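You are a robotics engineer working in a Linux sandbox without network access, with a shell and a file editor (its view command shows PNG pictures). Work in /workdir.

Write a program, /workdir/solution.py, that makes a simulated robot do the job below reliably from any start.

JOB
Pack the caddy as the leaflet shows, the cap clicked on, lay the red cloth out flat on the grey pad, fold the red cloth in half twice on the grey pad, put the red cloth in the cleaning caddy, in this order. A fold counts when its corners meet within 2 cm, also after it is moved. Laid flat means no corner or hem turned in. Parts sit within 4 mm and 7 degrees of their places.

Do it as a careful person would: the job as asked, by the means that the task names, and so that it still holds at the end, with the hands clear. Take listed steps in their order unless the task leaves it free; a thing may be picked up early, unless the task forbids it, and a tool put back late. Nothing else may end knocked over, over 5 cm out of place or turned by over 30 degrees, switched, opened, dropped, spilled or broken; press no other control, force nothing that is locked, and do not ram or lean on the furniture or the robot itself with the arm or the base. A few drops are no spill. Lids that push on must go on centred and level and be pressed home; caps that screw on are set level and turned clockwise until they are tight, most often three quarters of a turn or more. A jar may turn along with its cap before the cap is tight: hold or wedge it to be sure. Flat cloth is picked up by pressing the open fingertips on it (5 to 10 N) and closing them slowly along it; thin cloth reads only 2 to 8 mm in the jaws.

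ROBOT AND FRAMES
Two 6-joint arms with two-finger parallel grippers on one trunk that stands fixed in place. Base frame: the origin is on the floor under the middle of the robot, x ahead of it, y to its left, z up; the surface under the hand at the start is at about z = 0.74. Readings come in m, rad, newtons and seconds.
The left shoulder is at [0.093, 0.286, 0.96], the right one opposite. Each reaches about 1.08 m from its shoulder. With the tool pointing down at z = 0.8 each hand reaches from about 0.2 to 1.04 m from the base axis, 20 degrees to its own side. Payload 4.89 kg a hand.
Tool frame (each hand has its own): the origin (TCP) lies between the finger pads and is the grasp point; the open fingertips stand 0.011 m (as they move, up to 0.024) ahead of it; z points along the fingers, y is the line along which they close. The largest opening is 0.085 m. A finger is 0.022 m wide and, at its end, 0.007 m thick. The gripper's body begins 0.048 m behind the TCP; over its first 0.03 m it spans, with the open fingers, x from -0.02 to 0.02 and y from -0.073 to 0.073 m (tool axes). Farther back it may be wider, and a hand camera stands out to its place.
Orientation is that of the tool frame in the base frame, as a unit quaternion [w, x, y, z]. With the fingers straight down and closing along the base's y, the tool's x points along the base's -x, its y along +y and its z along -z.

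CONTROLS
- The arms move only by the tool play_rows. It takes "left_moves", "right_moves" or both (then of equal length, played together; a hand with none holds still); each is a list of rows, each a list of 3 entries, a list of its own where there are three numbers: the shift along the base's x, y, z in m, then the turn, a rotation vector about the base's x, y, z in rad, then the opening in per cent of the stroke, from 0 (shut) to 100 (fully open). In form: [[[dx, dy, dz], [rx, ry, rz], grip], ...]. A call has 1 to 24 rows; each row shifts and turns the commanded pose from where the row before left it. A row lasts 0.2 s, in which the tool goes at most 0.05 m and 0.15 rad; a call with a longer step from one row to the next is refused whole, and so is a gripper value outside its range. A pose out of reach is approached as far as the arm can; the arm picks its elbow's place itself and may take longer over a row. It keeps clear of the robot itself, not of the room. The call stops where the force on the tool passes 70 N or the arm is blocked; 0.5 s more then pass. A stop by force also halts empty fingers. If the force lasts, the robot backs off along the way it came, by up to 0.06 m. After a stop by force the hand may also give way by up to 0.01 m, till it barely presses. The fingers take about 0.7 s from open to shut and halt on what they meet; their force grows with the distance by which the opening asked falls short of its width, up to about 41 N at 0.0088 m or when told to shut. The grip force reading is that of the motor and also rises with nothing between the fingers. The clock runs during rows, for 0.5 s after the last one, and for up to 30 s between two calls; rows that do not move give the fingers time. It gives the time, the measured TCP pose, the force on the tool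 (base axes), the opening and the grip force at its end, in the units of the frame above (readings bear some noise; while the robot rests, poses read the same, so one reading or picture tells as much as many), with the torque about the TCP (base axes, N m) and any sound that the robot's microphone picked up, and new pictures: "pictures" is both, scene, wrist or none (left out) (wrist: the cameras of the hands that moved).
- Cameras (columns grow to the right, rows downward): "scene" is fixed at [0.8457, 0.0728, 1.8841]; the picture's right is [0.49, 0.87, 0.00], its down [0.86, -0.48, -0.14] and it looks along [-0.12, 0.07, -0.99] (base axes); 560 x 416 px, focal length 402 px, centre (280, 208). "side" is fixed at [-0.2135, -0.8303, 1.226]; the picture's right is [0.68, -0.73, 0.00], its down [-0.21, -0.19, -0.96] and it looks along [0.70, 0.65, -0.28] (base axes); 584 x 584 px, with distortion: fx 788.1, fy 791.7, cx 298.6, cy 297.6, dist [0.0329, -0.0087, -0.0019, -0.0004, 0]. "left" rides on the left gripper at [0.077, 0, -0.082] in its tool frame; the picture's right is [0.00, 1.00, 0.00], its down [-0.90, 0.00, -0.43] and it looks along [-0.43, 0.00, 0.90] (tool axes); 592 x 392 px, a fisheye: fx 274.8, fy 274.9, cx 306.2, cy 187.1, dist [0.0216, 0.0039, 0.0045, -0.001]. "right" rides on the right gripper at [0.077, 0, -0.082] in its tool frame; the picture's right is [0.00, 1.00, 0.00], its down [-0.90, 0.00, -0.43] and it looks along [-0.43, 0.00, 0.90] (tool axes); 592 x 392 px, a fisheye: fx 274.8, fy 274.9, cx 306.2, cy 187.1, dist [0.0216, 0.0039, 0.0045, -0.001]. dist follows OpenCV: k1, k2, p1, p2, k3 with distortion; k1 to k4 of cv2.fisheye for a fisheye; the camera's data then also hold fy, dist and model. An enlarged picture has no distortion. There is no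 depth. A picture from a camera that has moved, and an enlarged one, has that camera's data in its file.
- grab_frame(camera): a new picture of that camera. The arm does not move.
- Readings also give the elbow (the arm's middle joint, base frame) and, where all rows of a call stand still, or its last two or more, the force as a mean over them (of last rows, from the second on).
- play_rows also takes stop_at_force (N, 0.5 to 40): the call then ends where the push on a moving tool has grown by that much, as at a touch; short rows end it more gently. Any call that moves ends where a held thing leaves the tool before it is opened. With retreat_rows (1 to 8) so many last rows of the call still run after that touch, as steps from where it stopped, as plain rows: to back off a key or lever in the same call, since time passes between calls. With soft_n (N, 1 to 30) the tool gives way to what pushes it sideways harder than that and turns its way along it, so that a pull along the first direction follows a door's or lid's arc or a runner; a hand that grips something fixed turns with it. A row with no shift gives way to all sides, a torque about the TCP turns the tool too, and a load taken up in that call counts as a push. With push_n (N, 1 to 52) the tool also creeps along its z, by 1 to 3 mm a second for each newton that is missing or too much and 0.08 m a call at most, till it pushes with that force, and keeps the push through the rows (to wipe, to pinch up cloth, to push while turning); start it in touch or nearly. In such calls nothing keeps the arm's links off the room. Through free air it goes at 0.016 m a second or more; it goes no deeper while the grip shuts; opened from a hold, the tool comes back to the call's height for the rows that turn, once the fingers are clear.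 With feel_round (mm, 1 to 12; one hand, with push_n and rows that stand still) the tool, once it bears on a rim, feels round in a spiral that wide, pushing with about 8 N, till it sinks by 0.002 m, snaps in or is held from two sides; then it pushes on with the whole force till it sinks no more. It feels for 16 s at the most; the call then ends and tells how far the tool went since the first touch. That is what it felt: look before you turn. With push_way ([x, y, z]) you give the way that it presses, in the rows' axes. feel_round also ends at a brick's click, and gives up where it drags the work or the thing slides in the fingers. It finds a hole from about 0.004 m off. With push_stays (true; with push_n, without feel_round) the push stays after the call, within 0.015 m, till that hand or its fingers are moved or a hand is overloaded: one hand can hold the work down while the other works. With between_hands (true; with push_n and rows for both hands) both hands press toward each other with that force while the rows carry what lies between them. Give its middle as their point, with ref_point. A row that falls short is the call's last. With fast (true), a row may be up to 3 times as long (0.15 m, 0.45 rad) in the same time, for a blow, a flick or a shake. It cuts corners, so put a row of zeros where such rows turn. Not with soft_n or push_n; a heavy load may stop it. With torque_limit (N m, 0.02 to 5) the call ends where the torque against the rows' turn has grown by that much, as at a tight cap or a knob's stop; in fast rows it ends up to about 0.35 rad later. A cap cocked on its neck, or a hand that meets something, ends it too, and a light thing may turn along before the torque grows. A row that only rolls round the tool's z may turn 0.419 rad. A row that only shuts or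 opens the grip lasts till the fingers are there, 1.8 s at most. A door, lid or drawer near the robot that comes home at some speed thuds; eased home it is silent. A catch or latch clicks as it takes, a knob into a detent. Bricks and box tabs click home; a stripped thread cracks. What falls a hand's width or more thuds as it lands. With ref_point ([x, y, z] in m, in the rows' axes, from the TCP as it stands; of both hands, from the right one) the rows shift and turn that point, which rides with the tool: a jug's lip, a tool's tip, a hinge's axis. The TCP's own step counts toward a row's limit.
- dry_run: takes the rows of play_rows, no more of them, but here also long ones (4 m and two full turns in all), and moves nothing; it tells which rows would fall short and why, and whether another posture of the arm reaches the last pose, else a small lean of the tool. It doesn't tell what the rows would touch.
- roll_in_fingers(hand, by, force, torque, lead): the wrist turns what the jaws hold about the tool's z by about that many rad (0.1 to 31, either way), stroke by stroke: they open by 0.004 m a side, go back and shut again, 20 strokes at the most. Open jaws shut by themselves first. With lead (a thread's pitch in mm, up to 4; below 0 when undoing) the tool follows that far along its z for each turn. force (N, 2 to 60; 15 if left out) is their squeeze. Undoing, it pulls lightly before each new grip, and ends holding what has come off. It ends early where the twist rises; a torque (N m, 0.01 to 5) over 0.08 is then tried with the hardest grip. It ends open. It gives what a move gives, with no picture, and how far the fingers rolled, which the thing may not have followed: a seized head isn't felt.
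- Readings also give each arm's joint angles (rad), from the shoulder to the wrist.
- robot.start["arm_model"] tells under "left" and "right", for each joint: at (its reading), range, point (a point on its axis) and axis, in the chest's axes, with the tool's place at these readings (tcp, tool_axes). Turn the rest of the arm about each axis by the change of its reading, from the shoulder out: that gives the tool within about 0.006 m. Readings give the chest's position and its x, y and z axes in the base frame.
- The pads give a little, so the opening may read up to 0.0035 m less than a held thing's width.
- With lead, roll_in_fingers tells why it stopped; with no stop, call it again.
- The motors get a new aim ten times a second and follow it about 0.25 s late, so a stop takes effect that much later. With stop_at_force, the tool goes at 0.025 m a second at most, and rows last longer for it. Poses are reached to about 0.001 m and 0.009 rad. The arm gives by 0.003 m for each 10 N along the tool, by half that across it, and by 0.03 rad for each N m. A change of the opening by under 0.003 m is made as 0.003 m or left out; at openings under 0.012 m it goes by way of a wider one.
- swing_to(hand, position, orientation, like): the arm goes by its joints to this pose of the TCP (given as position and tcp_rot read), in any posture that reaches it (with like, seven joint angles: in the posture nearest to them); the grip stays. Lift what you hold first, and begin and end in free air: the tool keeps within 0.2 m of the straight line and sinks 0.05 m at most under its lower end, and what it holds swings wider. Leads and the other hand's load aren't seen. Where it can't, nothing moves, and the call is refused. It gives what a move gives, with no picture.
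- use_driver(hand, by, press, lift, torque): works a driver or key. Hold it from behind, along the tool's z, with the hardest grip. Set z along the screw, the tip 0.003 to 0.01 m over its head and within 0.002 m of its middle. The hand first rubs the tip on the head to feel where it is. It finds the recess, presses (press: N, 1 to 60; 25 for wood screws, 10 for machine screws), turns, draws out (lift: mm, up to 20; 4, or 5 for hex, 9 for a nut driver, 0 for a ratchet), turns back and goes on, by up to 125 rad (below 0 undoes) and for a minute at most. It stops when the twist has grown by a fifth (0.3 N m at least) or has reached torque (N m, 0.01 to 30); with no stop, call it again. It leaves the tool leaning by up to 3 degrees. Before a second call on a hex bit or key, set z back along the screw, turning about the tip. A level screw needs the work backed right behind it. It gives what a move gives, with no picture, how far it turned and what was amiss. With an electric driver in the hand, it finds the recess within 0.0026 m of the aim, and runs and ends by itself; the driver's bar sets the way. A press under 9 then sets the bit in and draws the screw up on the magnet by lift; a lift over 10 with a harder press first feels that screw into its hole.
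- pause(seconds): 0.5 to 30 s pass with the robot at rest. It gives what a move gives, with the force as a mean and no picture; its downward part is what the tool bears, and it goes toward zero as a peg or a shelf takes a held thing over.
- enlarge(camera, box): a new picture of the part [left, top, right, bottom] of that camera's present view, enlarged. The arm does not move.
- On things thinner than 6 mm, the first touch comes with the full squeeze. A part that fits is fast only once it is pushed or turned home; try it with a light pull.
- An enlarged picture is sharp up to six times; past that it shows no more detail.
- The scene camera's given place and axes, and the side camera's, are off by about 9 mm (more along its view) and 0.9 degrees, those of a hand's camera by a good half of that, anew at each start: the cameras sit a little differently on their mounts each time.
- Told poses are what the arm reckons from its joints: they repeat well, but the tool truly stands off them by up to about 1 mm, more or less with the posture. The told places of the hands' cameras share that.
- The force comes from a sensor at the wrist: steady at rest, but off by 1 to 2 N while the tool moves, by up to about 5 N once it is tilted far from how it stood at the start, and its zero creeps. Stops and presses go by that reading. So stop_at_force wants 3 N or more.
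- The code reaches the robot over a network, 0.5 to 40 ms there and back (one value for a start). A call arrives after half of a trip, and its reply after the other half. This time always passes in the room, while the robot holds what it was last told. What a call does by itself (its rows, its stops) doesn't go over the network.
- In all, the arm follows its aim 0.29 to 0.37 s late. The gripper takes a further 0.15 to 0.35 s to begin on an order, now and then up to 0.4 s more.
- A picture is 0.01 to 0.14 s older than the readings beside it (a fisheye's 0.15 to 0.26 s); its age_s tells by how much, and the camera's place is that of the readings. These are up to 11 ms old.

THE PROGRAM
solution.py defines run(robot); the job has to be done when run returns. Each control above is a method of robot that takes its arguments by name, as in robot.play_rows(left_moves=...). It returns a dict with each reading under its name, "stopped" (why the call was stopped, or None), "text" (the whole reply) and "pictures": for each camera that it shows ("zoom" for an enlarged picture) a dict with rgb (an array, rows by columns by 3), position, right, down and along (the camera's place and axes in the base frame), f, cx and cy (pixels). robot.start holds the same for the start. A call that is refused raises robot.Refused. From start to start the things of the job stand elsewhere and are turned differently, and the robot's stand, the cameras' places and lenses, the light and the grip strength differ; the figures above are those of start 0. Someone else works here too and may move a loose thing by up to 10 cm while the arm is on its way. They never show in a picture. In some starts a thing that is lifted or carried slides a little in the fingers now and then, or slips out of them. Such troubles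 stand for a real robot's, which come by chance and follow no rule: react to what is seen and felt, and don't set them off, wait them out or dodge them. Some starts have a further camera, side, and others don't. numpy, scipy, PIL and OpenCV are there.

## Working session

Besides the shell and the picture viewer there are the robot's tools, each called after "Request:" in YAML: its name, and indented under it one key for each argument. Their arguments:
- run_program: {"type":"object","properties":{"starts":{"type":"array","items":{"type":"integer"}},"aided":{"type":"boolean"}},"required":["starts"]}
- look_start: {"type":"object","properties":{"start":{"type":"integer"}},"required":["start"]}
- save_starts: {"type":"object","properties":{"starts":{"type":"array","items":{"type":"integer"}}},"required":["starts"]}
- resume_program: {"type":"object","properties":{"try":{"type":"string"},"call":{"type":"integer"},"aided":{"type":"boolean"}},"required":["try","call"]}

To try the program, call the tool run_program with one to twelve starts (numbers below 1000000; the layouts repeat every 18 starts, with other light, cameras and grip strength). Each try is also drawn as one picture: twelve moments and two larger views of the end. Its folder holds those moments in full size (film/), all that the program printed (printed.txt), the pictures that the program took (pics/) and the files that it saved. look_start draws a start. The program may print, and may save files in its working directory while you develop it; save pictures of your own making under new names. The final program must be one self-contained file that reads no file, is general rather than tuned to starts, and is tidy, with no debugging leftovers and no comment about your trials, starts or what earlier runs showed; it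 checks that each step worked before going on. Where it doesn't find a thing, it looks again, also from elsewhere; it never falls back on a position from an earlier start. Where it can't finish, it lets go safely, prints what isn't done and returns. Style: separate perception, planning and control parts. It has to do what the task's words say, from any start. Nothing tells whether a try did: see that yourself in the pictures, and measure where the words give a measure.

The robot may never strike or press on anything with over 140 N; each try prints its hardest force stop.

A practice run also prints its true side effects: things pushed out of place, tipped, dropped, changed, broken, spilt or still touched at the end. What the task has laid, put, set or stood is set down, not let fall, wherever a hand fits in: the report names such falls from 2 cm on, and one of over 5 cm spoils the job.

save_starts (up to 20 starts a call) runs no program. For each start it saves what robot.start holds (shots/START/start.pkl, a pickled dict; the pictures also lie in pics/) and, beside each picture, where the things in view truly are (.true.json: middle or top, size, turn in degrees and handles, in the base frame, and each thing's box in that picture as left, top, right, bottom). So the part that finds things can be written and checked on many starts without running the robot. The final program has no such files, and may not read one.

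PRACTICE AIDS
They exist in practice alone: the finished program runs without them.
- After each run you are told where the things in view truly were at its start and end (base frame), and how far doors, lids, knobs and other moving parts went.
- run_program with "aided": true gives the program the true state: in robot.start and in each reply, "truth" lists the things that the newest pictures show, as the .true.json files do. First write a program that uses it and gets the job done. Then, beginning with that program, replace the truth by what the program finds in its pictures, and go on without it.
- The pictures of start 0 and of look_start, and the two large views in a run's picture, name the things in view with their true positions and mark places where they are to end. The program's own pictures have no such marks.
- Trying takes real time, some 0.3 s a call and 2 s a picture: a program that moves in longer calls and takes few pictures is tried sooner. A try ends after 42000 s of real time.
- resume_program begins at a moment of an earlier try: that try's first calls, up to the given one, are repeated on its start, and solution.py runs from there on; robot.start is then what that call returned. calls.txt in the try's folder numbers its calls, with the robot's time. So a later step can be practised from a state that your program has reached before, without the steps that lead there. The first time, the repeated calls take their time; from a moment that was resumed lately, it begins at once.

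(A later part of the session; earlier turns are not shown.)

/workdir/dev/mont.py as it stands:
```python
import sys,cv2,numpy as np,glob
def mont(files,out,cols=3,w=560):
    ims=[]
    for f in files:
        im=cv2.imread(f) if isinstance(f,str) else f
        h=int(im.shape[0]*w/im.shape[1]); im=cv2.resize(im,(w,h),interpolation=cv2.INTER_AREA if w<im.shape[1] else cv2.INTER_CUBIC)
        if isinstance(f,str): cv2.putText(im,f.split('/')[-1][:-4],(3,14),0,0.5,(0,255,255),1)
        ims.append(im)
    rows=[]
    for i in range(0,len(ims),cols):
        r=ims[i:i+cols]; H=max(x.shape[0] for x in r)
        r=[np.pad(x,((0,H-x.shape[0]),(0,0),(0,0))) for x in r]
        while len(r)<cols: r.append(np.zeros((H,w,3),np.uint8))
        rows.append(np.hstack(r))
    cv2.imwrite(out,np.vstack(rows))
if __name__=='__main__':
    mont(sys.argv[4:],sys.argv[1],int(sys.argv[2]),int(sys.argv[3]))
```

```bash
cd /workdir/runs/067_start148; ls pics | awk -F_ '$1>=378 && $1<=480' | grep png; ls pics | tail -5; ls pics | grep png | tr '\n' ' '
```

```text
379_scene.png
380_zoom.png
381_zoom.png
392_scene.png
393_zoom.png
394_zoom.png
411_zoom.png
419_zoom.png
431_scene.png
432_zoom.png
433_zoom.png
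440_scene.png
441_zoom.png
442_zoom.png
451_scene.png
452_zoom.png
453_zoom.png
462_zoom.png
469_scene.png
470_zoom.png
471_zoom.png
472_scene.png
473_zoom.png
474_zoom.png
594_zoom.png
598_zoom.json
598_zoom.png
602_zoom.json
602_zoom.png
000_left.png 000_right.png 000_scene.png 000_side.png 003_scene.png 007_left.png 011_left.png 014_left.png 018_left.png 021_left.png 026_right.png 030_right.png 034_right.png 037_right.png 041_right.png 050_zoom.png 059_scene.png 060_zoom.png 061_zoom.png 062_zoom.png 063_zoom.png 064_zoom.png 068_zoom.png 071_zoom.png 080_zoom.png 094_zoom.png 095_zoom.png 098_scene.png 099_zoom.png 100_zoom.png 101_zoom.png 104_zoom.png 108_zoom.png 111_zoom.png 119_zoom.png 133_zoom.png 134_zoom.png 137_zoom.png 146_zoom.png 147_zoom.png 150_scene.png 151_zoom.png 152_zoom.png 153_zoom.png 156_zoom.png 160_zoom.png 174_zoom.png 177_zoom.png 185_zoom.png 196_zoom.png 197_zoom.png 200_scene.png 201_zoom.png 202_zoom.png 205_zoom.png 208_zoom.png 214_zoom.png 218_zoom.png 219_zoom.png 230_zoom.png 231_zoom.png 234_scene.png 235_zoom.png 236_zoom.png 251_zoom.png 260_scene.png 261_zoom.png 262_zoom.png 280_zoom.png 287_scene.png 288_zoom.png 289_zoom.png 311_zoom.png 319_scene.png 320_zoom.png 321_zoom.png 334_zoom.png 341_scene.png 342_zoom.png 343_zoom.png 355_scene.png 356_zoom.png 357_zoom.png 372_zoom.png 379_scene.png 380_zoom.png 381_zoom.png 392_scene.png 393_zoom.png 394_zoom.png 411_zoom.png 419_zoom.png 431_scene.png 432_zoom.png 433_zoom.png 440_scene.png 441_zoom.png 442_zoom.png 451_scene.png 452_zoom.png 453_zoom.png 462_zoom.png 469_scene.png 470_zoom.png 471_zoom.png 472_scene.png 473_zoom.png 474_zoom.png 489_zoom.png 496_scene.png 497_zoom.png 498_zoom.png 512_zoom.png 520_scene.png 521_zoom.png 524_zoom.png 527_zoom.png 531_zoom.png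 534_zoom.png 538_zoom.png 542_zoom.png 546_zoom.png 550_zoom.png 555_zoom.png 559_zoom.png 563_zoom.png 566_zoom.png 569_zoom.png 573_zoom.png 577_zoom.png 581_zoom.png 586_zoom.png 590_zoom.png 594_zoom.png 598_zoom.png 602_zoom.png 
```

```bash
cd /workdir/dev; cat src/60_holds.py; cat src/90_job.py
```

```text
# ======================================================================================
# Planning: pinches of the cloth, and the ways along which it is carried
# ======================================================================================

PINCH_GAP, PINCH_HOVER = 0.042, 0.04
CLAMP_GAP, CLAMP_RUN, COMB, SHOVE_GAP = 0.05, 0.05, 0.055, 0.07
# The doubled cloth: how far its hems lie behind the fingers, its skew, and how far a corner juts out.
FLAP, SKEW, OVERHANG = 0.132, 0.31, 0.028
# The second fold: how high the spine and the corners rise, and how steeply the corners come down.
SPINE_RISE, CORNER_RISE, CORNER_PITCH = 0.098, 0.117, 0.7
# How far the upper corners are laid past the lower hems and short of their end, as they shift on being stowed.
LEAD = np.array([0.006, 0.002])
# The folded cloth: how far it is shoved over the table's edge, and how far off its middle it is clamped.
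JUT, OFF_MIDDLE = 0.024, 0.022
# Pats on the folded cloth: how far from its open edge each begins and ends. A slanting one lays a tall fold over.
CORNER_PAT = [(0.014, 0.014)]
RUCK_PATS = [(0.118, 0.136), (0.1, 0.1), (0.07, 0.07), (0.04, 0.04)] + CORNER_PAT


class Hold:
    """Where a hand's shut fingertips are, the hand's yaw, and its tilt as a rotation vector.

    draw is how far the hand goes along its closing line while the jaws shut on the cloth.
    """

    def __init__(self, point, yaw, tilt=(0.0, 0.0, 0.0), draw=0.0):
        self.p, self.yaw, self.tilt, self.draw = np.array(point, float), yaw, np.array(tilt, float), draw

    @classmethod
    def of(cls, pose):
        axis = np.cross(-UP, pose.R[:, 2])
        tilt = unit(axis) * math.atan2(np.linalg.norm(axis), -pose.R[2, 2])
        hold = cls(pose.p, bearing(-(turn(-tilt) @ pose.R)[:, 0]), tilt)
        return hold.shifted(pose.p - hold.pose().p)

    @property
    def line(self):
        return heading(self.yaw + math.pi / 2)

    def at(self, point):
        return Hold(point, self.yaw, self.tilt, self.draw)

    def shifted(self, shift):
        return self.at(self.p + shift)

    def tilted(self, tilt):
        return Hold(self.p, self.yaw, self.tilt + tilt, self.draw)

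    def opened(self):
        return self.shifted(-self.draw * self.line)

    def toward(self, other, part):
        return Hold(self.p + part * (other.p - self.p), self.yaw + part * (other.yaw - self.yaw),
                    self.tilt + part * (other.tilt - self.tilt), other.draw)

    def pose(self, gap=0.0):
        """The tool's pose, with the lowest edge of its fingertips at the hold's height."""
        R = turn(self.tilt) @ tool_axes(self.yaw)
        dip = 0.009 * abs(R[2, 0]) + (gap / 2 + 0.003) * abs(R[2, 1])
        return Pose(self.p - finger_reach(gap) * R[:, 2] + dip * UP, R)


def shifted(holds, shift):
    return {hand: hold.shifted(shift) for hand, hold in holds.items()}


def middle_of(holds):
    return np.mean([hold.p for hold in holds.values()], axis=0)


def inward(holds):
    """For each hand the level direction toward the other; none for a hand that works alone."""
    return {hand: unit(at_height(middle_of(holds) - hold.p, 0.0)) for hand, hold in holds.items()}


def spanned(holds, span):
    """Two holds, this far apart about their middle."""
    return {h: holds[h].at(middle_of(holds) - span / 2 * way) for h, way in inward(holds).items()}


def course(start, end, count, rise=1.0):
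    """Holds from start to end, two hands as if joined by a rod; a rise over 1 changes height late."""
    first, last = middle_of(start), middle_of(end)

    def hold(hand, t):
        a, b = (start[hand].p - first)[:2], (end[hand].p - last)[:2]
        arm = (1 - t) * np.linalg.norm(a) + t * np.linalg.norm(b)
        point = first + t * (last - first) + arm * heading(bearing(a) + t * wrap(bearing(b) - bearing(a)))
        return start[hand].toward(end[hand], t).at(at_height(point, start[hand].toward(end[hand], t ** rise).p[2]))

    return [{hand: hold(hand, t) for hand in start} for t in np.arange(1, count + 1) / count]


class Pinch:
    """Where the open fingers are set, the heading along which they close, and what that costs.

    sides tells which way the hand may face: to the left (1) or right (-1) of that heading.
    """

    def __init__(self, point, line, cost=0.0, sides=(1, -1)):
        self.p, self.line, self.cost, self.sides = point, line, cost, sides


class Grab:
    """One or two places by which to lift the cloth, each with the pinches that would do there.

    The cloth lies toward body from them; unseen is how much of the held hem may lie beyond them unseen.
    A pinch leaves a pleat, which falls open if it is let go over the table's edge: that is to drape.
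    """

    def __init__(self, places, body, hem=None, drape=False):
        self.places, self.body, self.hem, self.drape = places, body, hem, drape
        self.unseen = max(CLOTH_SIDE - hem.length, 0.0) if hem else 0.0


def hem_grab(sheet, hem):
    """Holds near the ends of a hem, best with the fingers closing across it."""
    places = []
    for start, end in ((0.0, 1.0), (hem.length, -1.0)):
        spots = [hem.at(start + end * run) for run in (0.03, 0.04, 0.05)]
        point, out = next((spot for spot in spots if sheet.depth([spot[0] - 0.05 * spot[1]])[0] > 0.0), spots[-1])
        places.append([Pinch(point - inset * out, bearing(out) + end * skew, cost)
                       for inset, skew, cost in ((0.029, 0.0, 0.0), (0.029, math.pi / 4, 3.0),
                                                 (0.032, -math.pi / 4, 4.0), (0.016, math.pi / 2, 5.0))])
    return Grab(places, np.cross(UP, unit(places[1][0].p - places[0][0].p)), hem,
                hem.length > 0.22 and sheet.share > 0.38)


def tip_grab(sheet, tips):
    """Holds just inside tips of the outline, with both fingers on the cloth; None if there is no room."""
    middle, places = sheet.outline.mean(0), []
    for tip in tips:
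        inside = unit(np.mean([p for p in sheet.outline if np.linalg.norm(p - tip) < 0.06], axis=0) - tip)
        pinches = [Pinch(tip + inset * inside, bearing(inside) + skew, 40 * inset)
                   for inset in (0.03, 0.04, 0.055) for skew in np.array([0, 2, 1, -1]) * math.pi / 4]
        places.append([pinch for pinch in pinches if sheet.depth(
            pinch.p + np.outer([0.025, 0.0, -0.025], heading(pinch.line))).min() > 0.002][:5])
    body = np.cross(UP, unit(tips[-1] - tips[0]))
    return Grab(places, body * math.copysign(1.0, body @ (middle - tips[0]))) if all(places) else None


class Opener:
    """Chooses by what to lift the cloth so that it opens, from how it lies and what the last lifts gave.

    Hems that face the favoured way come first; a corner that is known to lie on top comes before all.
    """

    def __init__(self, favoured=np.zeros(3), corner=None):
        self.favoured, self.corner = favoured, corner
        self.shunned, self.spent, self.by_ends = None, 0.0, False
        self.best, self.stalls, self.changes = 0.0, 0, 0

    def fresh(self, hem):
        """Whether this is more than the piece of hem by which the cloth has just been laid."""
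        return hem.length > self.spent or hem.at(hem.length / 2)[1][0] > -0.8

    def promise(self, hem, quad):
        """Of cloth that is all but flat, and so has a quad, the hems at its bluntest corners promise most."""
        if quad:
            return np.square(quad.blunt) @ (cdist(quad.corners, hem.line).min(1) < 0.09)
        return hem.merit + 0.6 * hem.length + 0.11 * hem.at(hem.length / 2)[1] @ self.favoured

    def grabs(self, sheet, quad):
        """By a long hem, the cloth's two ends, a short hem or one corner."""
        hems = sorted(filter(self.fresh, sheet.hems()), key=lambda hem: -self.promise(hem, quad))
        long = [hem for hem in hems if hem.merit > 0.08 and hem.length > 0.16]
        short = [hem for hem in hems if hem not in long and hem.merit > 0.055 and hem.length > 0.12]
        tips = sheet.tips(self.shunned)
        grabs = [tip_grab(sheet, [tip]) for tip in tips
                 if self.corner is not None and np.linalg.norm(tip - self.corner) < 0.05]
        grabs += [hem_grab(sheet, hem) for hem in long]
        grabs += [tip_grab(sheet, sheet.ends())] if sheet.share < (0.4 if self.by_ends else 0.7) else []
        grabs += [hem_grab(sheet, hem) for hem in short]
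        grabs = list(filter(None, grabs + [tip_grab(sheet, [tip]) for tip in tips[:2]]))
        first = self.change(sheet.share, len(long if quad else grabs))
        return grabs[first:] + grabs[:first]

    def change(self, share, count):
        """Which of so many grabs comes first: the best, but after three lifts without gain another one in turn."""
        self.stalls = self.stalls + 1 if share < self.best + 0.03 else 0
        self.best = max(self.best, share)
        if self.stalls < 3 or count < 2:
            return 0
        self.best, self.stalls, self.changes = 0.0, 0, self.changes + 1
        return 1 + (self.changes - 1) % (count - 1)

    def note(self, grab, holds, doubled):
        """Takes in where the hands have laid the cloth down by a grab, and which of them held it doubled."""
        span = np.ptp([hold.p[1] for hold in holds.values()])
        self.corner, self.favoured, self.spent = None, np.zeros(3), span + 0.1 if span < 0.19 else 0.0
        self.by_ends = len(holds) == 2 and not grab.hem
        if len(holds) == 1:
            self.shunned, self.best, self.stalls = middle_of(holds), 0.0, 0
        elif len(doubled) == 1:
            self.favoured = inward(holds)[doubled[0]]


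class Carry:
    """A plan for the cloth: the holds at which it is pinched and let go, and the way it is laid."""

    def __init__(self, cost, start, end, way):
        self.cost, self.start, self.end, self.way = cost, start, end, way

    def hanging(self, holds, back, height):
        """Upright holds this far short of the given ones, and this much higher."""
        return {h: hold.shifted(height * UP - back * self.way).tilted(-hold.tilt) for h, hold in holds.items()}

    def aloft(self, holds, height=0.335):
        """The holds from which the whole hanging cloth is laid."""
        return self.hanging(holds, 0.31, height)

    def leaning(self, holds, angle):
        """The holds with the wrists ahead of the fingertips by this angle."""
        return {h: hold.tilted(angle * np.cross(UP, self.way)) for h, hold in holds.items()}


class ClothPlanner:
    """Finds postures in which the hands hold the cloth, clear of the room and of each other."""

    def __init__(self, arms, room):
        self.arms, self.room = arms, room
        self.boxes = Boxes(room.boxes(cloth=False) + [room.slab(-0.015)])

    def options(self, hand, hold, level):
        """(cost, hold, balls) for each lean that the hand can take; level keeps both fingertips down."""
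        arm, options = self.arms[hand], []
        axes = [(0.0, hold.line)] + ([] if level else [(1.5, heading(hold.yaw))])
        for (cost, axis), lean in itertools.product(axes, np.arange(-0.72, 0.73, 0.09)):
            leaning = hold.tilted(lean * axis)
            shut, wide = leaning.pose(), leaning.opened().pose(PINCH_GAP)
            if arm.reaches(shut, 0.012) and arm.reaches(wide.raised(PINCH_HOVER), 0.008):
                free = self.boxes.gap(arm.balls(wide, PINCH_GAP))
                if free > 0.004:
                    options.append((cost + 3 * lean ** 2 + 40 * max(0.015 - free, 0.0), leaning,
                                    arm.balls(shut, 0.02)))
        return sorted(options, key=lambda option: option[0])

    @staticmethod
    def together(options):
        """The cheapest of the hands' options that leave room for each other: its cost and holds."""
        for choice in sorted(itertools.product(*options.values()), key=lambda c: sum(o[0] for o in c)):
            if len(choice) == 1 or ball_gap(choice[0][2], choice[1][2]) > 0.012:
                return sum(o[0] for o in choice), {h: o[1] for h, o in zip(options, choice)}
        return np.inf, None

    def carries(self, pinches, motion, way, cost=0.0):
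        """The cheapest ways to pinch the cloth and to let it go after a motion, which is a Pose."""
        swing, choices = bearing(motion.R[:, 0]), {}
        steady = (inward({hand: options[0] for hand, options in pinches.items()}) if len(pinches) > 1
                  else dict.fromkeys(pinches, -way @ motion.R))
        for hand in pinches:
            arm, choices[hand] = self.arms[hand], []
            for pinch, side in ((pinch, side) for pinch in pinches[hand] for side in pinch.sides):
                start = Hold(pinch.p, pinch.line + side * math.pi / 2)
                start.draw = PINCH_GAP / 2 * start.line @ steady[hand]
                start.p += start.draw * start.line
                end = Hold(motion.apply(start.p), start.yaw + swing, draw=start.draw)
                roll = arm.roll(start.pose()) - swing + wrap(arm.outward(end.p) - arm.outward(start.p))
                if abs(roll) < arm.roll_limit - 0.3:
                    first, last = (self.options(hand, hold, hold is start) for hold in (start, end))
                    if first and last:
                        choices[hand].append((pinch.cost + first[0][0] + last[0][0], pinch.cost, first, last))
        carries = []
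        for choice in sorted(itertools.product(*choices.values()), key=lambda c: sum(o[0] for o in c)):
            if len(carries) > 2 and sum(o[0] for o in choice) > min(c.cost for c in carries) - cost:
                break
            a, start = self.together({h: o[2] for h, o in zip(choices, choice)})
            b, end = self.together({h: o[3] for h, o in zip(choices, choice)}) if start else (a, None)
            if end:
                carries.append(Carry(cost + a + b + sum(o[1] for o in choice), start, end, way))
        return carries

    def feasible(self, carries, steps):
        """The cheapest carry for which the hands can follow the holds that steps(carry) gives."""
        return next((carry for carry in sorted(carries, key=lambda c: c.cost)[:12]
                     if all(map(self.allows, steps(carry)))), None)

    def allows(self, holds, gap=0.0):
        try:
            return bool(self.poses(holds, gap))
        except Trouble:
            return False

    def spreading(self, grab):
        """How to lift the cloth by a grab and lay it toward the robot, with the same face up if possible."""
        pad, points = self.room.pad, np.array([place[0].p for place in grab.places])
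        goal = pad.apply([-0.13 - min(grab.unseen / 4, 0.025), 0.005 + min(grab.unseen / 2, 0.055), 0.002])
        way = -pad.R[:, 0]
        for body in (grab.body, -grab.body):
            swing = wrap(bearing(-way) - bearing(body))
            if abs(swing) < 2.0:
                R = turn(UP * swing)
                order = 1 if (R @ (points[0] - points[1])) @ pad.R[:, 1] > 0 else -1
                carry = self.feasible(
                    self.carries(dict(zip(HANDS, grab.places[::order])), Pose(goal - R @ points.mean(0), R), way),
< truncated lines 296-345 >
...    last = pad.apply([-0.06, 0.27 if hand == "left" else 0.2, 0.006])
        first = pad.apply([0.05, -0.08, 0.42])
        high, end = ({hand: Hold(point, hold.yaw + arms[hand].outward(point) - arms[hand].outward(hold.p))}
                     for point in (first, last))
        up = {hand: hold.shifted(0.2 * UP).tilted(-hold.tilt)}
        return course(holds, up, 7) + course(up, high, 12, 0.6) + course(high, high, 2) + course(high, end, 22)

    def folding(self, quad, keeper):
        """How to lift the cloth by its middle line and lay it doubled, its spine away from the robot.

        It is laid askew, so that its corners on the keeper's side jut out over the table's edge.
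        """
        pad, side, carries = self.room.pad, SIDES[keeper], []
        way = pad.R @ heading(side * SKEW)
        corner = pad.apply([-self.room.brink - OVERHANG, side * 0.132, 0.006])
        goal = corner + FLAP * way - side * CLOTH_SIDE / 2 * np.cross(UP, way)
        for edge in range(4):
            ends = np.array([quad.midpoint((edge + 1) % 4), quad.midpoint((edge - 1) % 4)])
            middle, out = ends.mean(0), np.cross(unit(ends[0] - ends[1]), UP)
            pinches = {hand: [Pinch(end - 0.017 * unit(end - middle), bearing(out),
                                    sides=(-side,) if hand == keeper else (1, -1))]
                       for hand, end in zip(HANDS, ends)}
            swing = wrap(bearing(way) - bearing(out))
            if abs(swing) < 2.0:
                R = turn(UP * swing)
                carries += self.carries(pinches, Pose(goal - R @ middle, R), way, abs(swing))
        return self.feasible(carries, lambda c: self.doubling(c, c.start)
                             + [shifted(c.leaning(c.end, 0.5), 0.05 * way)])

    def doubling(self, carry, holds):
        """The holds by which the pinched middle line rises, goes back and draws its flaps over the table's edge."""
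        up = {h: hold.shifted(0.165 * UP).tilted(-hold.tilt) for h, hold in carry.start.items()}
        back = shifted(self.beyond_brink(carry.end, 0.045, carry.way), 0.16 * UP)
        low, end = shifted(back, -0.125 * UP), carry.leaning(carry.end, 0.5)
        over = carry.leaning(shifted(low, 0.14 * carry.way - 0.012 * UP), 0.5)
        return (course(holds, up, 8) + course(up, back, 14) + course(back, low, 7)
                + course(low, over, 10) + course(over, end, 8))

    def clamping(self, hand, point, way, side):
        """The hold that takes a jutting hem by its faces, on the line through a point and along the way.

        It is as level as the arm allows, and its fingertips all but meet the table's flank;
        its camera is on the right (side 1) or left (-1).
        """
        ahead, arm = self.room.pad.R[:, 0], self.arms[hand]
        clear = 0.002 + 0.011 * abs(np.cross(ahead, way)[2])
        point = at_height(point - (self.inside(point) + clear) / (way @ ahead) * way, self.room.pad.p[2] - 0.003)
        for dip in np.arange(0.0, 0.51, 0.05):
            hold = Hold(point, bearing(way) + side * math.pi / 2, (math.pi / 2 - dip) * np.cross(way, UP))
            if all(arm.reaches(hold.shifted(-back * way - 0.006 * UP).pose(), 0.006) for back in (0.0, CLAMP_RUN)):
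                return hold
        raise Trouble("the %s hand does not reach the cloth's hem" % hand)

    def combing(self, hand, point, way, side):
        """The stages of clamping a drooping corner: the lower finger rises beside it and runs along the table."""
        hold, ahead = self.clamping(hand, point, way, side), self.room.pad.R[:, 0]
        square = self.clamping(hand, hold.p, ahead, side)
        aside = square.shifted(side * COMB * np.cross(ahead, UP))
        return [(0, aside.shifted(-0.031 * UP), CLAMP_GAP), (7, aside.shifted(-0.01 * UP), 0.024),
                (12, square.shifted(-0.006 * UP), 0.024), (4, hold.shifted(-0.007 * UP), 0.014), (1, hold, 0.0)]

    def scooping(self, hand, point, way, side):
        """The stages of clamping a drooping hem: the lower finger draws back as it rises, and straightens it."""
        hold = self.clamping(hand, point, way, side)
        return [(rows, hold.shifted(-back * way - down * UP), gap) for rows, back, down, gap in (
            (0, 0.0045, 0.031, CLAMP_GAP), (7, 0.009, 0.012, 0.024), (4, 0.001, 0.008, 0.024),
            (3, 0.0, 0.007, 0.014), (1, 0.0, 0.0, 0.0))]

    @staticmethod
    def staged(stages):
        """The poses and openings that lead through these stages."""
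        steps = [stages[0][1:]]
        for (_, first, wide), (rows, last, narrow) in zip(stages, stages[1:]):
            steps += [(first.toward(last, t), wide + t * (narrow - wide)) for t in np.arange(1, rows + 1) / rows]
        return [hold.pose(gap) for hold, gap in steps], [gap for _, gap in steps]

    def turning_over(self, holds, keeper, middle, way):
        """The holds by which one end of the doubled cloth goes over the line through middle along way.

        It rises slack, so as not to drag the other end, and comes down less so.
        """
        steps, across = [], np.cross(UP, way)
        for part in np.arange(1, 29) / 28:
            side = math.cos(math.pi * part) * 0.4 + (1 - 2 * part) * 0.6
            height = 1 - side ** 1.1 if side > 0 else (1 - (-side) ** 1.4) ** 0.75
            steps.append({})
            for hand, hold in holds.items():
                rise, roll, pitch = (SPINE_RISE, 1, 0.0) if hand == keeper else (CORNER_RISE, -1, CORNER_PITCH)
                arm, landing = (hold.p - middle) @ across, self.room.pad.p[2] + 0.01 - hold.p[2]
                steps[-1][hand] = Hold(hold.p + arm * (side - 1) * across + (rise * height + part * landing) * UP,
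                                       hold.yaw + SIDES[keeper] * roll * part * math.pi,
                                       hold.tilt + pitch * max(2 * part - 1, 0.0) * across)
        return steps

    @staticmethod
    def steered(steps, motion):
        """The steps, bent more and more till they end where this motion takes their last holds."""
        shifts = {hand: motion.apply(hold.p) - hold.p for hand, hold in steps[-1].items()}
        return [{hand: hold.shifted(min(1.5 * (i + 1) / len(steps), 1.0) * shifts[hand])
                 for hand, hold in holds.items()} for i, holds in enumerate(steps)]

    def wringing(self, quad, corner):
        """The holds by which one hand draws the flat cloth away from under the other's shut fingertips.

        Those stay just over the cloth, so that a corner that is turned in passes under them and unrolls.
        """
        tip, lack = at_height(quad.corners[corner], self.room.pad.p[2]), quad.tucked[corner] + 0.003
        out = unit(quad.outs[corner] + quad.outs[corner - 1])
        still, grip = tip - (0.026 + 1.2 * lack) * out + 0.0035 * UP, tip - 0.35 * out
        order = 1 if out @ self.room.pad.R[:, 1] > 0 else -1
        for hands, yaw in itertools.product((HANDS[::order], HANDS[::-order]), (0.0, 0.6, -0.6, 1.5)):
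            start = {hands[0]: Hold(still, wrap(bearing(out) + math.pi / 2, math.pi)),
                     hands[1]: Hold(grip, SIDES[hands[1]] * yaw)}
            end = {**start, hands[1]: start[hands[1]].shifted(-(0.02 + 1.4 * lack) * out)}
            steps = [start] + [{h: start[h].toward(end[h], t) for h in hands} for t in np.arange(1, 13) / 12]
            if all(map(self.allows, steps + [shifted(start, PINCH_HOVER * UP), shifted(end, PINCH_HOVER * UP)])):
                return hands, steps
        raise Trouble("the hands have no room to smooth the cloth")

    def patting(self, hand, quad, hems, open_side, pats):
        """For each pat that there is room for, the holds by which the wide open fingers come down on the folded cloth.

        Its hems face about this way, with the corners at their right (1) or left (-1) end; one finger follows the hems.
        """
        edge = int(np.argmax(quad.outs @ np.cross(hems, open_side * UP)))
        out, corners = quad.outs[edge], quad.corners[[edge, (edge + 1) % 4]]
        near, far = corners[np.argsort(-corners @ hems)]
        point = at_height(near + 0.062 * unit(far - near), self.room.level_at(quad.middle))
        hold = min((Hold(point, bearing(facing)) for facing in (out, -out)),
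                   key=lambda hold: abs(self.arms[hand].roll(hold.pose())))
        strokes = [[{hand: hold.shifted(height * UP - run * out)} for run, height in zip(pat, (0.026, 0.008))]
                   for pat in pats]
        return [steps for steps in strokes if all(self.allows(holds, STROKE) for holds in steps)]

    def shoving(self, quad, grip, way, jut):
        """A hand, and the holds by which its open fingers shove the folded cloth from behind.

        The cloth turns in line with the way, and the grip point of its hems comes to jut out this far.
        """
        pad, out = self.room.pad, quad.outs[0]
        swing, mean = turn(UP * (bearing(way) - bearing(out))), unit(out + way)
        middle = quad.midpoint(0) - CLOTH_SIDE / 4 * out
        back = at_height(quad.midpoint(0) + 0.011 * out, pad.p[2])
        run = (self.inside(middle + swing @ (grip - middle)) + jut) / (mean @ pad.R[:, 0])
        goal = middle + swing @ (back - middle) - run * mean
        for hand, lean in itertools.product(HANDS, (0.0, 0.15, 0.3)):
            start, end = ({hand: Hold(point, bearing(facing), lean * np.cross(facing, UP))}
                          for point, facing in ((back + 0.01 * out, out), (goal, way)))
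            if self.arms[hand].reaches(start[hand].pose(SHOVE_GAP)) and self.allows(start, SHOVE_GAP):
                return hand, [start] + course(start, end, 14)
        raise Trouble("the hands have no room to shove the folded cloth")

    def stowing(self, hold, aside):
        """The Carry that lays the folded cloth, clamped this far left of its near hem's middle, in the tray."""
        caddy = self.room.caddy
        way = -caddy.R[:, 1]
        end = caddy.apply(Caddy.TRAY_MIDDLE) + 0.052 * way + 0.8 * aside * np.cross(way, UP) + 0.006 * UP
        swing = wrap(bearing(-way) - bearing(hold.pose().R[:, 2]))
        return Carry(0.0, {"right": hold}, {"right": Hold(end, hold.yaw + swing, 0.55 * np.cross(UP, way))}, way)

    @staticmethod
    def ferrying(carry):
        """The holds by which the folded cloth is peeled off the pad and goes over to the caddy."""
        up = {h: hold.shifted(0.145 * UP + 0.09 * hold.pose().R[:, 2]).tilted(-0.9 * hold.tilt)
              for h, hold in carry.start.items()}
        return course(carry.start, up, 14, 0.8) + course(up, carry.hanging(carry.end, 0.2, 0.14), 14)

    @staticmethod
    def bedding(carry, holds):
        """The holds by which the hanging folded cloth is drawn over the caddy's wall into the tray."""
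        low = carry.hanging(carry.end, 0.165, 0.1)
        inside = carry.leaning(carry.hanging(carry.end, 0.07, 0.045), 0.55)
        return course(holds, low, 4) + course(low, inside, 8) + course(inside, carry.end, 7)

    def poses(self, holds, gap=0.0):
        """Poses for these holds, leaning as little more as reach and room demand."""
        for apart in np.arange(0.0, 0.7, 0.06):
            poses = {}
            for (hand, hold), way in zip(holds.items(), inward(holds).values()):
                arm = self.arms[hand]
                outward = np.cross(heading(arm.outward(hold.p)), UP)
                leaning = (hold.tilted(apart * np.cross(UP, -way) + lean * outward).pose(gap)
                           for lean in np.arange(0.0, 1.2, 0.03))
                poses[hand] = next((pose for pose in leaning if arm.reaches(pose, 0.005)), None)
                if poses[hand] is None:
                    raise Trouble("the %s hand does not reach where the cloth has to go" % hand)
            balls = [self.arms[h].balls(pose, gap) for h, pose in poses.items()]
            if min(map(self.boxes.gap, balls)) < 0.002:
                break
            if len(balls) == 1 or ball_gap(*balls) > 0.008:
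                return poses
        raise Trouble("the hands have no room to carry the cloth")

    def path(self, steps, gaps=0.0):
        """For each hand, the poses for a list of holds."""
        poses = [self.poses(holds, gap) for holds, gap in zip(steps, np.broadcast_to(gaps, len(steps)))]
        return {hand: [step[hand] for step in poses] for hand in poses[0]}
# ======================================================================================
# The job
# ======================================================================================

class Job:
    """Takes the steps in their order, and keeps the list of what is still to do."""

    CLOTH_STEPS = ["lay the cloth flat", "fold it once", "fold it again", "put it in the caddy"]

    def __init__(self, robot):
        room = Room()
        self.rig = Rig(robot, room)
        self.survey = Survey(self.rig, room)
        self.packer = Packer(self.rig, room, self.survey)
        self.folder = Folder(self.rig, room, self.survey)
        self.to_do = ["pack the " + part.name for part in PARTS] + self.CLOTH_STEPS

    def work(self):
        self.survey.begin()
        checkpoint(self.rig, "begin")  #D
        for part in PARTS:
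            self.survey.overview()
            self.packer.pack(part)
            self.to_do.pop(0)
            checkpoint(self.rig, part.name.split()[-1])  #D
        for attempt in self.rig.attempts(8):
            self.to_do = list(self.CLOTH_STEPS)
            try:
                if attempt:
                    self.folder.free_hands()
                return self.see_to_cloth()
            except Trouble as trouble:
                print("Starting afresh with the cloth, as %s." % trouble)
                log("TROUBLE afresh", trouble)  #D
        raise Hopeless("the cloth does not come out right")

    def see_to_cloth(self):
        quad = self.folder.lay_flat()
        checkpoint(self.rig, "flat")  #D
        self.to_do.pop(0)
        quad, keeper, spine = self.folder.fold_once(quad)
        self.to_do.pop(0)
        quad = self.folder.fold_again(quad, keeper, spine)
        self.to_do.pop(0)
        self.folder.stow(quad, -SIDES[keeper])
        self.to_do.pop(0)

    def let_go(self):
        """Sets down what the hands hold and takes them clear, as far as that can be done."""
        worker = self.packer if len(self.to_do) > len(self.CLOTH_STEPS) else self.folder
        for step in (worker.free_hands, self.rig.park):
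            try:
                step()
            except Trouble as trouble:
                print("While letting go: %s." % trouble)


def run(robot):
    debug_start(robot)  #D
    job = Job(robot)
    try:
        job.work()
    except (Trouble, Hopeless) as reason:
        log("GIVING UP", reason)  #D
        print("Giving up, as %s." % reason)
        job.let_go()
    except Exception: log(traceback.format_exc())  #D
    print("Not done: %s." % ", ".join(job.to_do) if job.to_do else "The job is done.")
```

```bash
cd /workdir/dev; P=../runs/067_start148/pics; python3 mont.py ../v/a.png 4 400 $P/433_zoom.png $P/442_zoom.png $P/453_zoom.png $P/462_zoom.png $P/471_zoom.png $P/489_zoom.png $P/496_scene.png $P/497_zoom.png $P/498_zoom.png $P/512_zoom.png $P/520_scene.png $P/521_zoom.png
```

```text
(no output)
```

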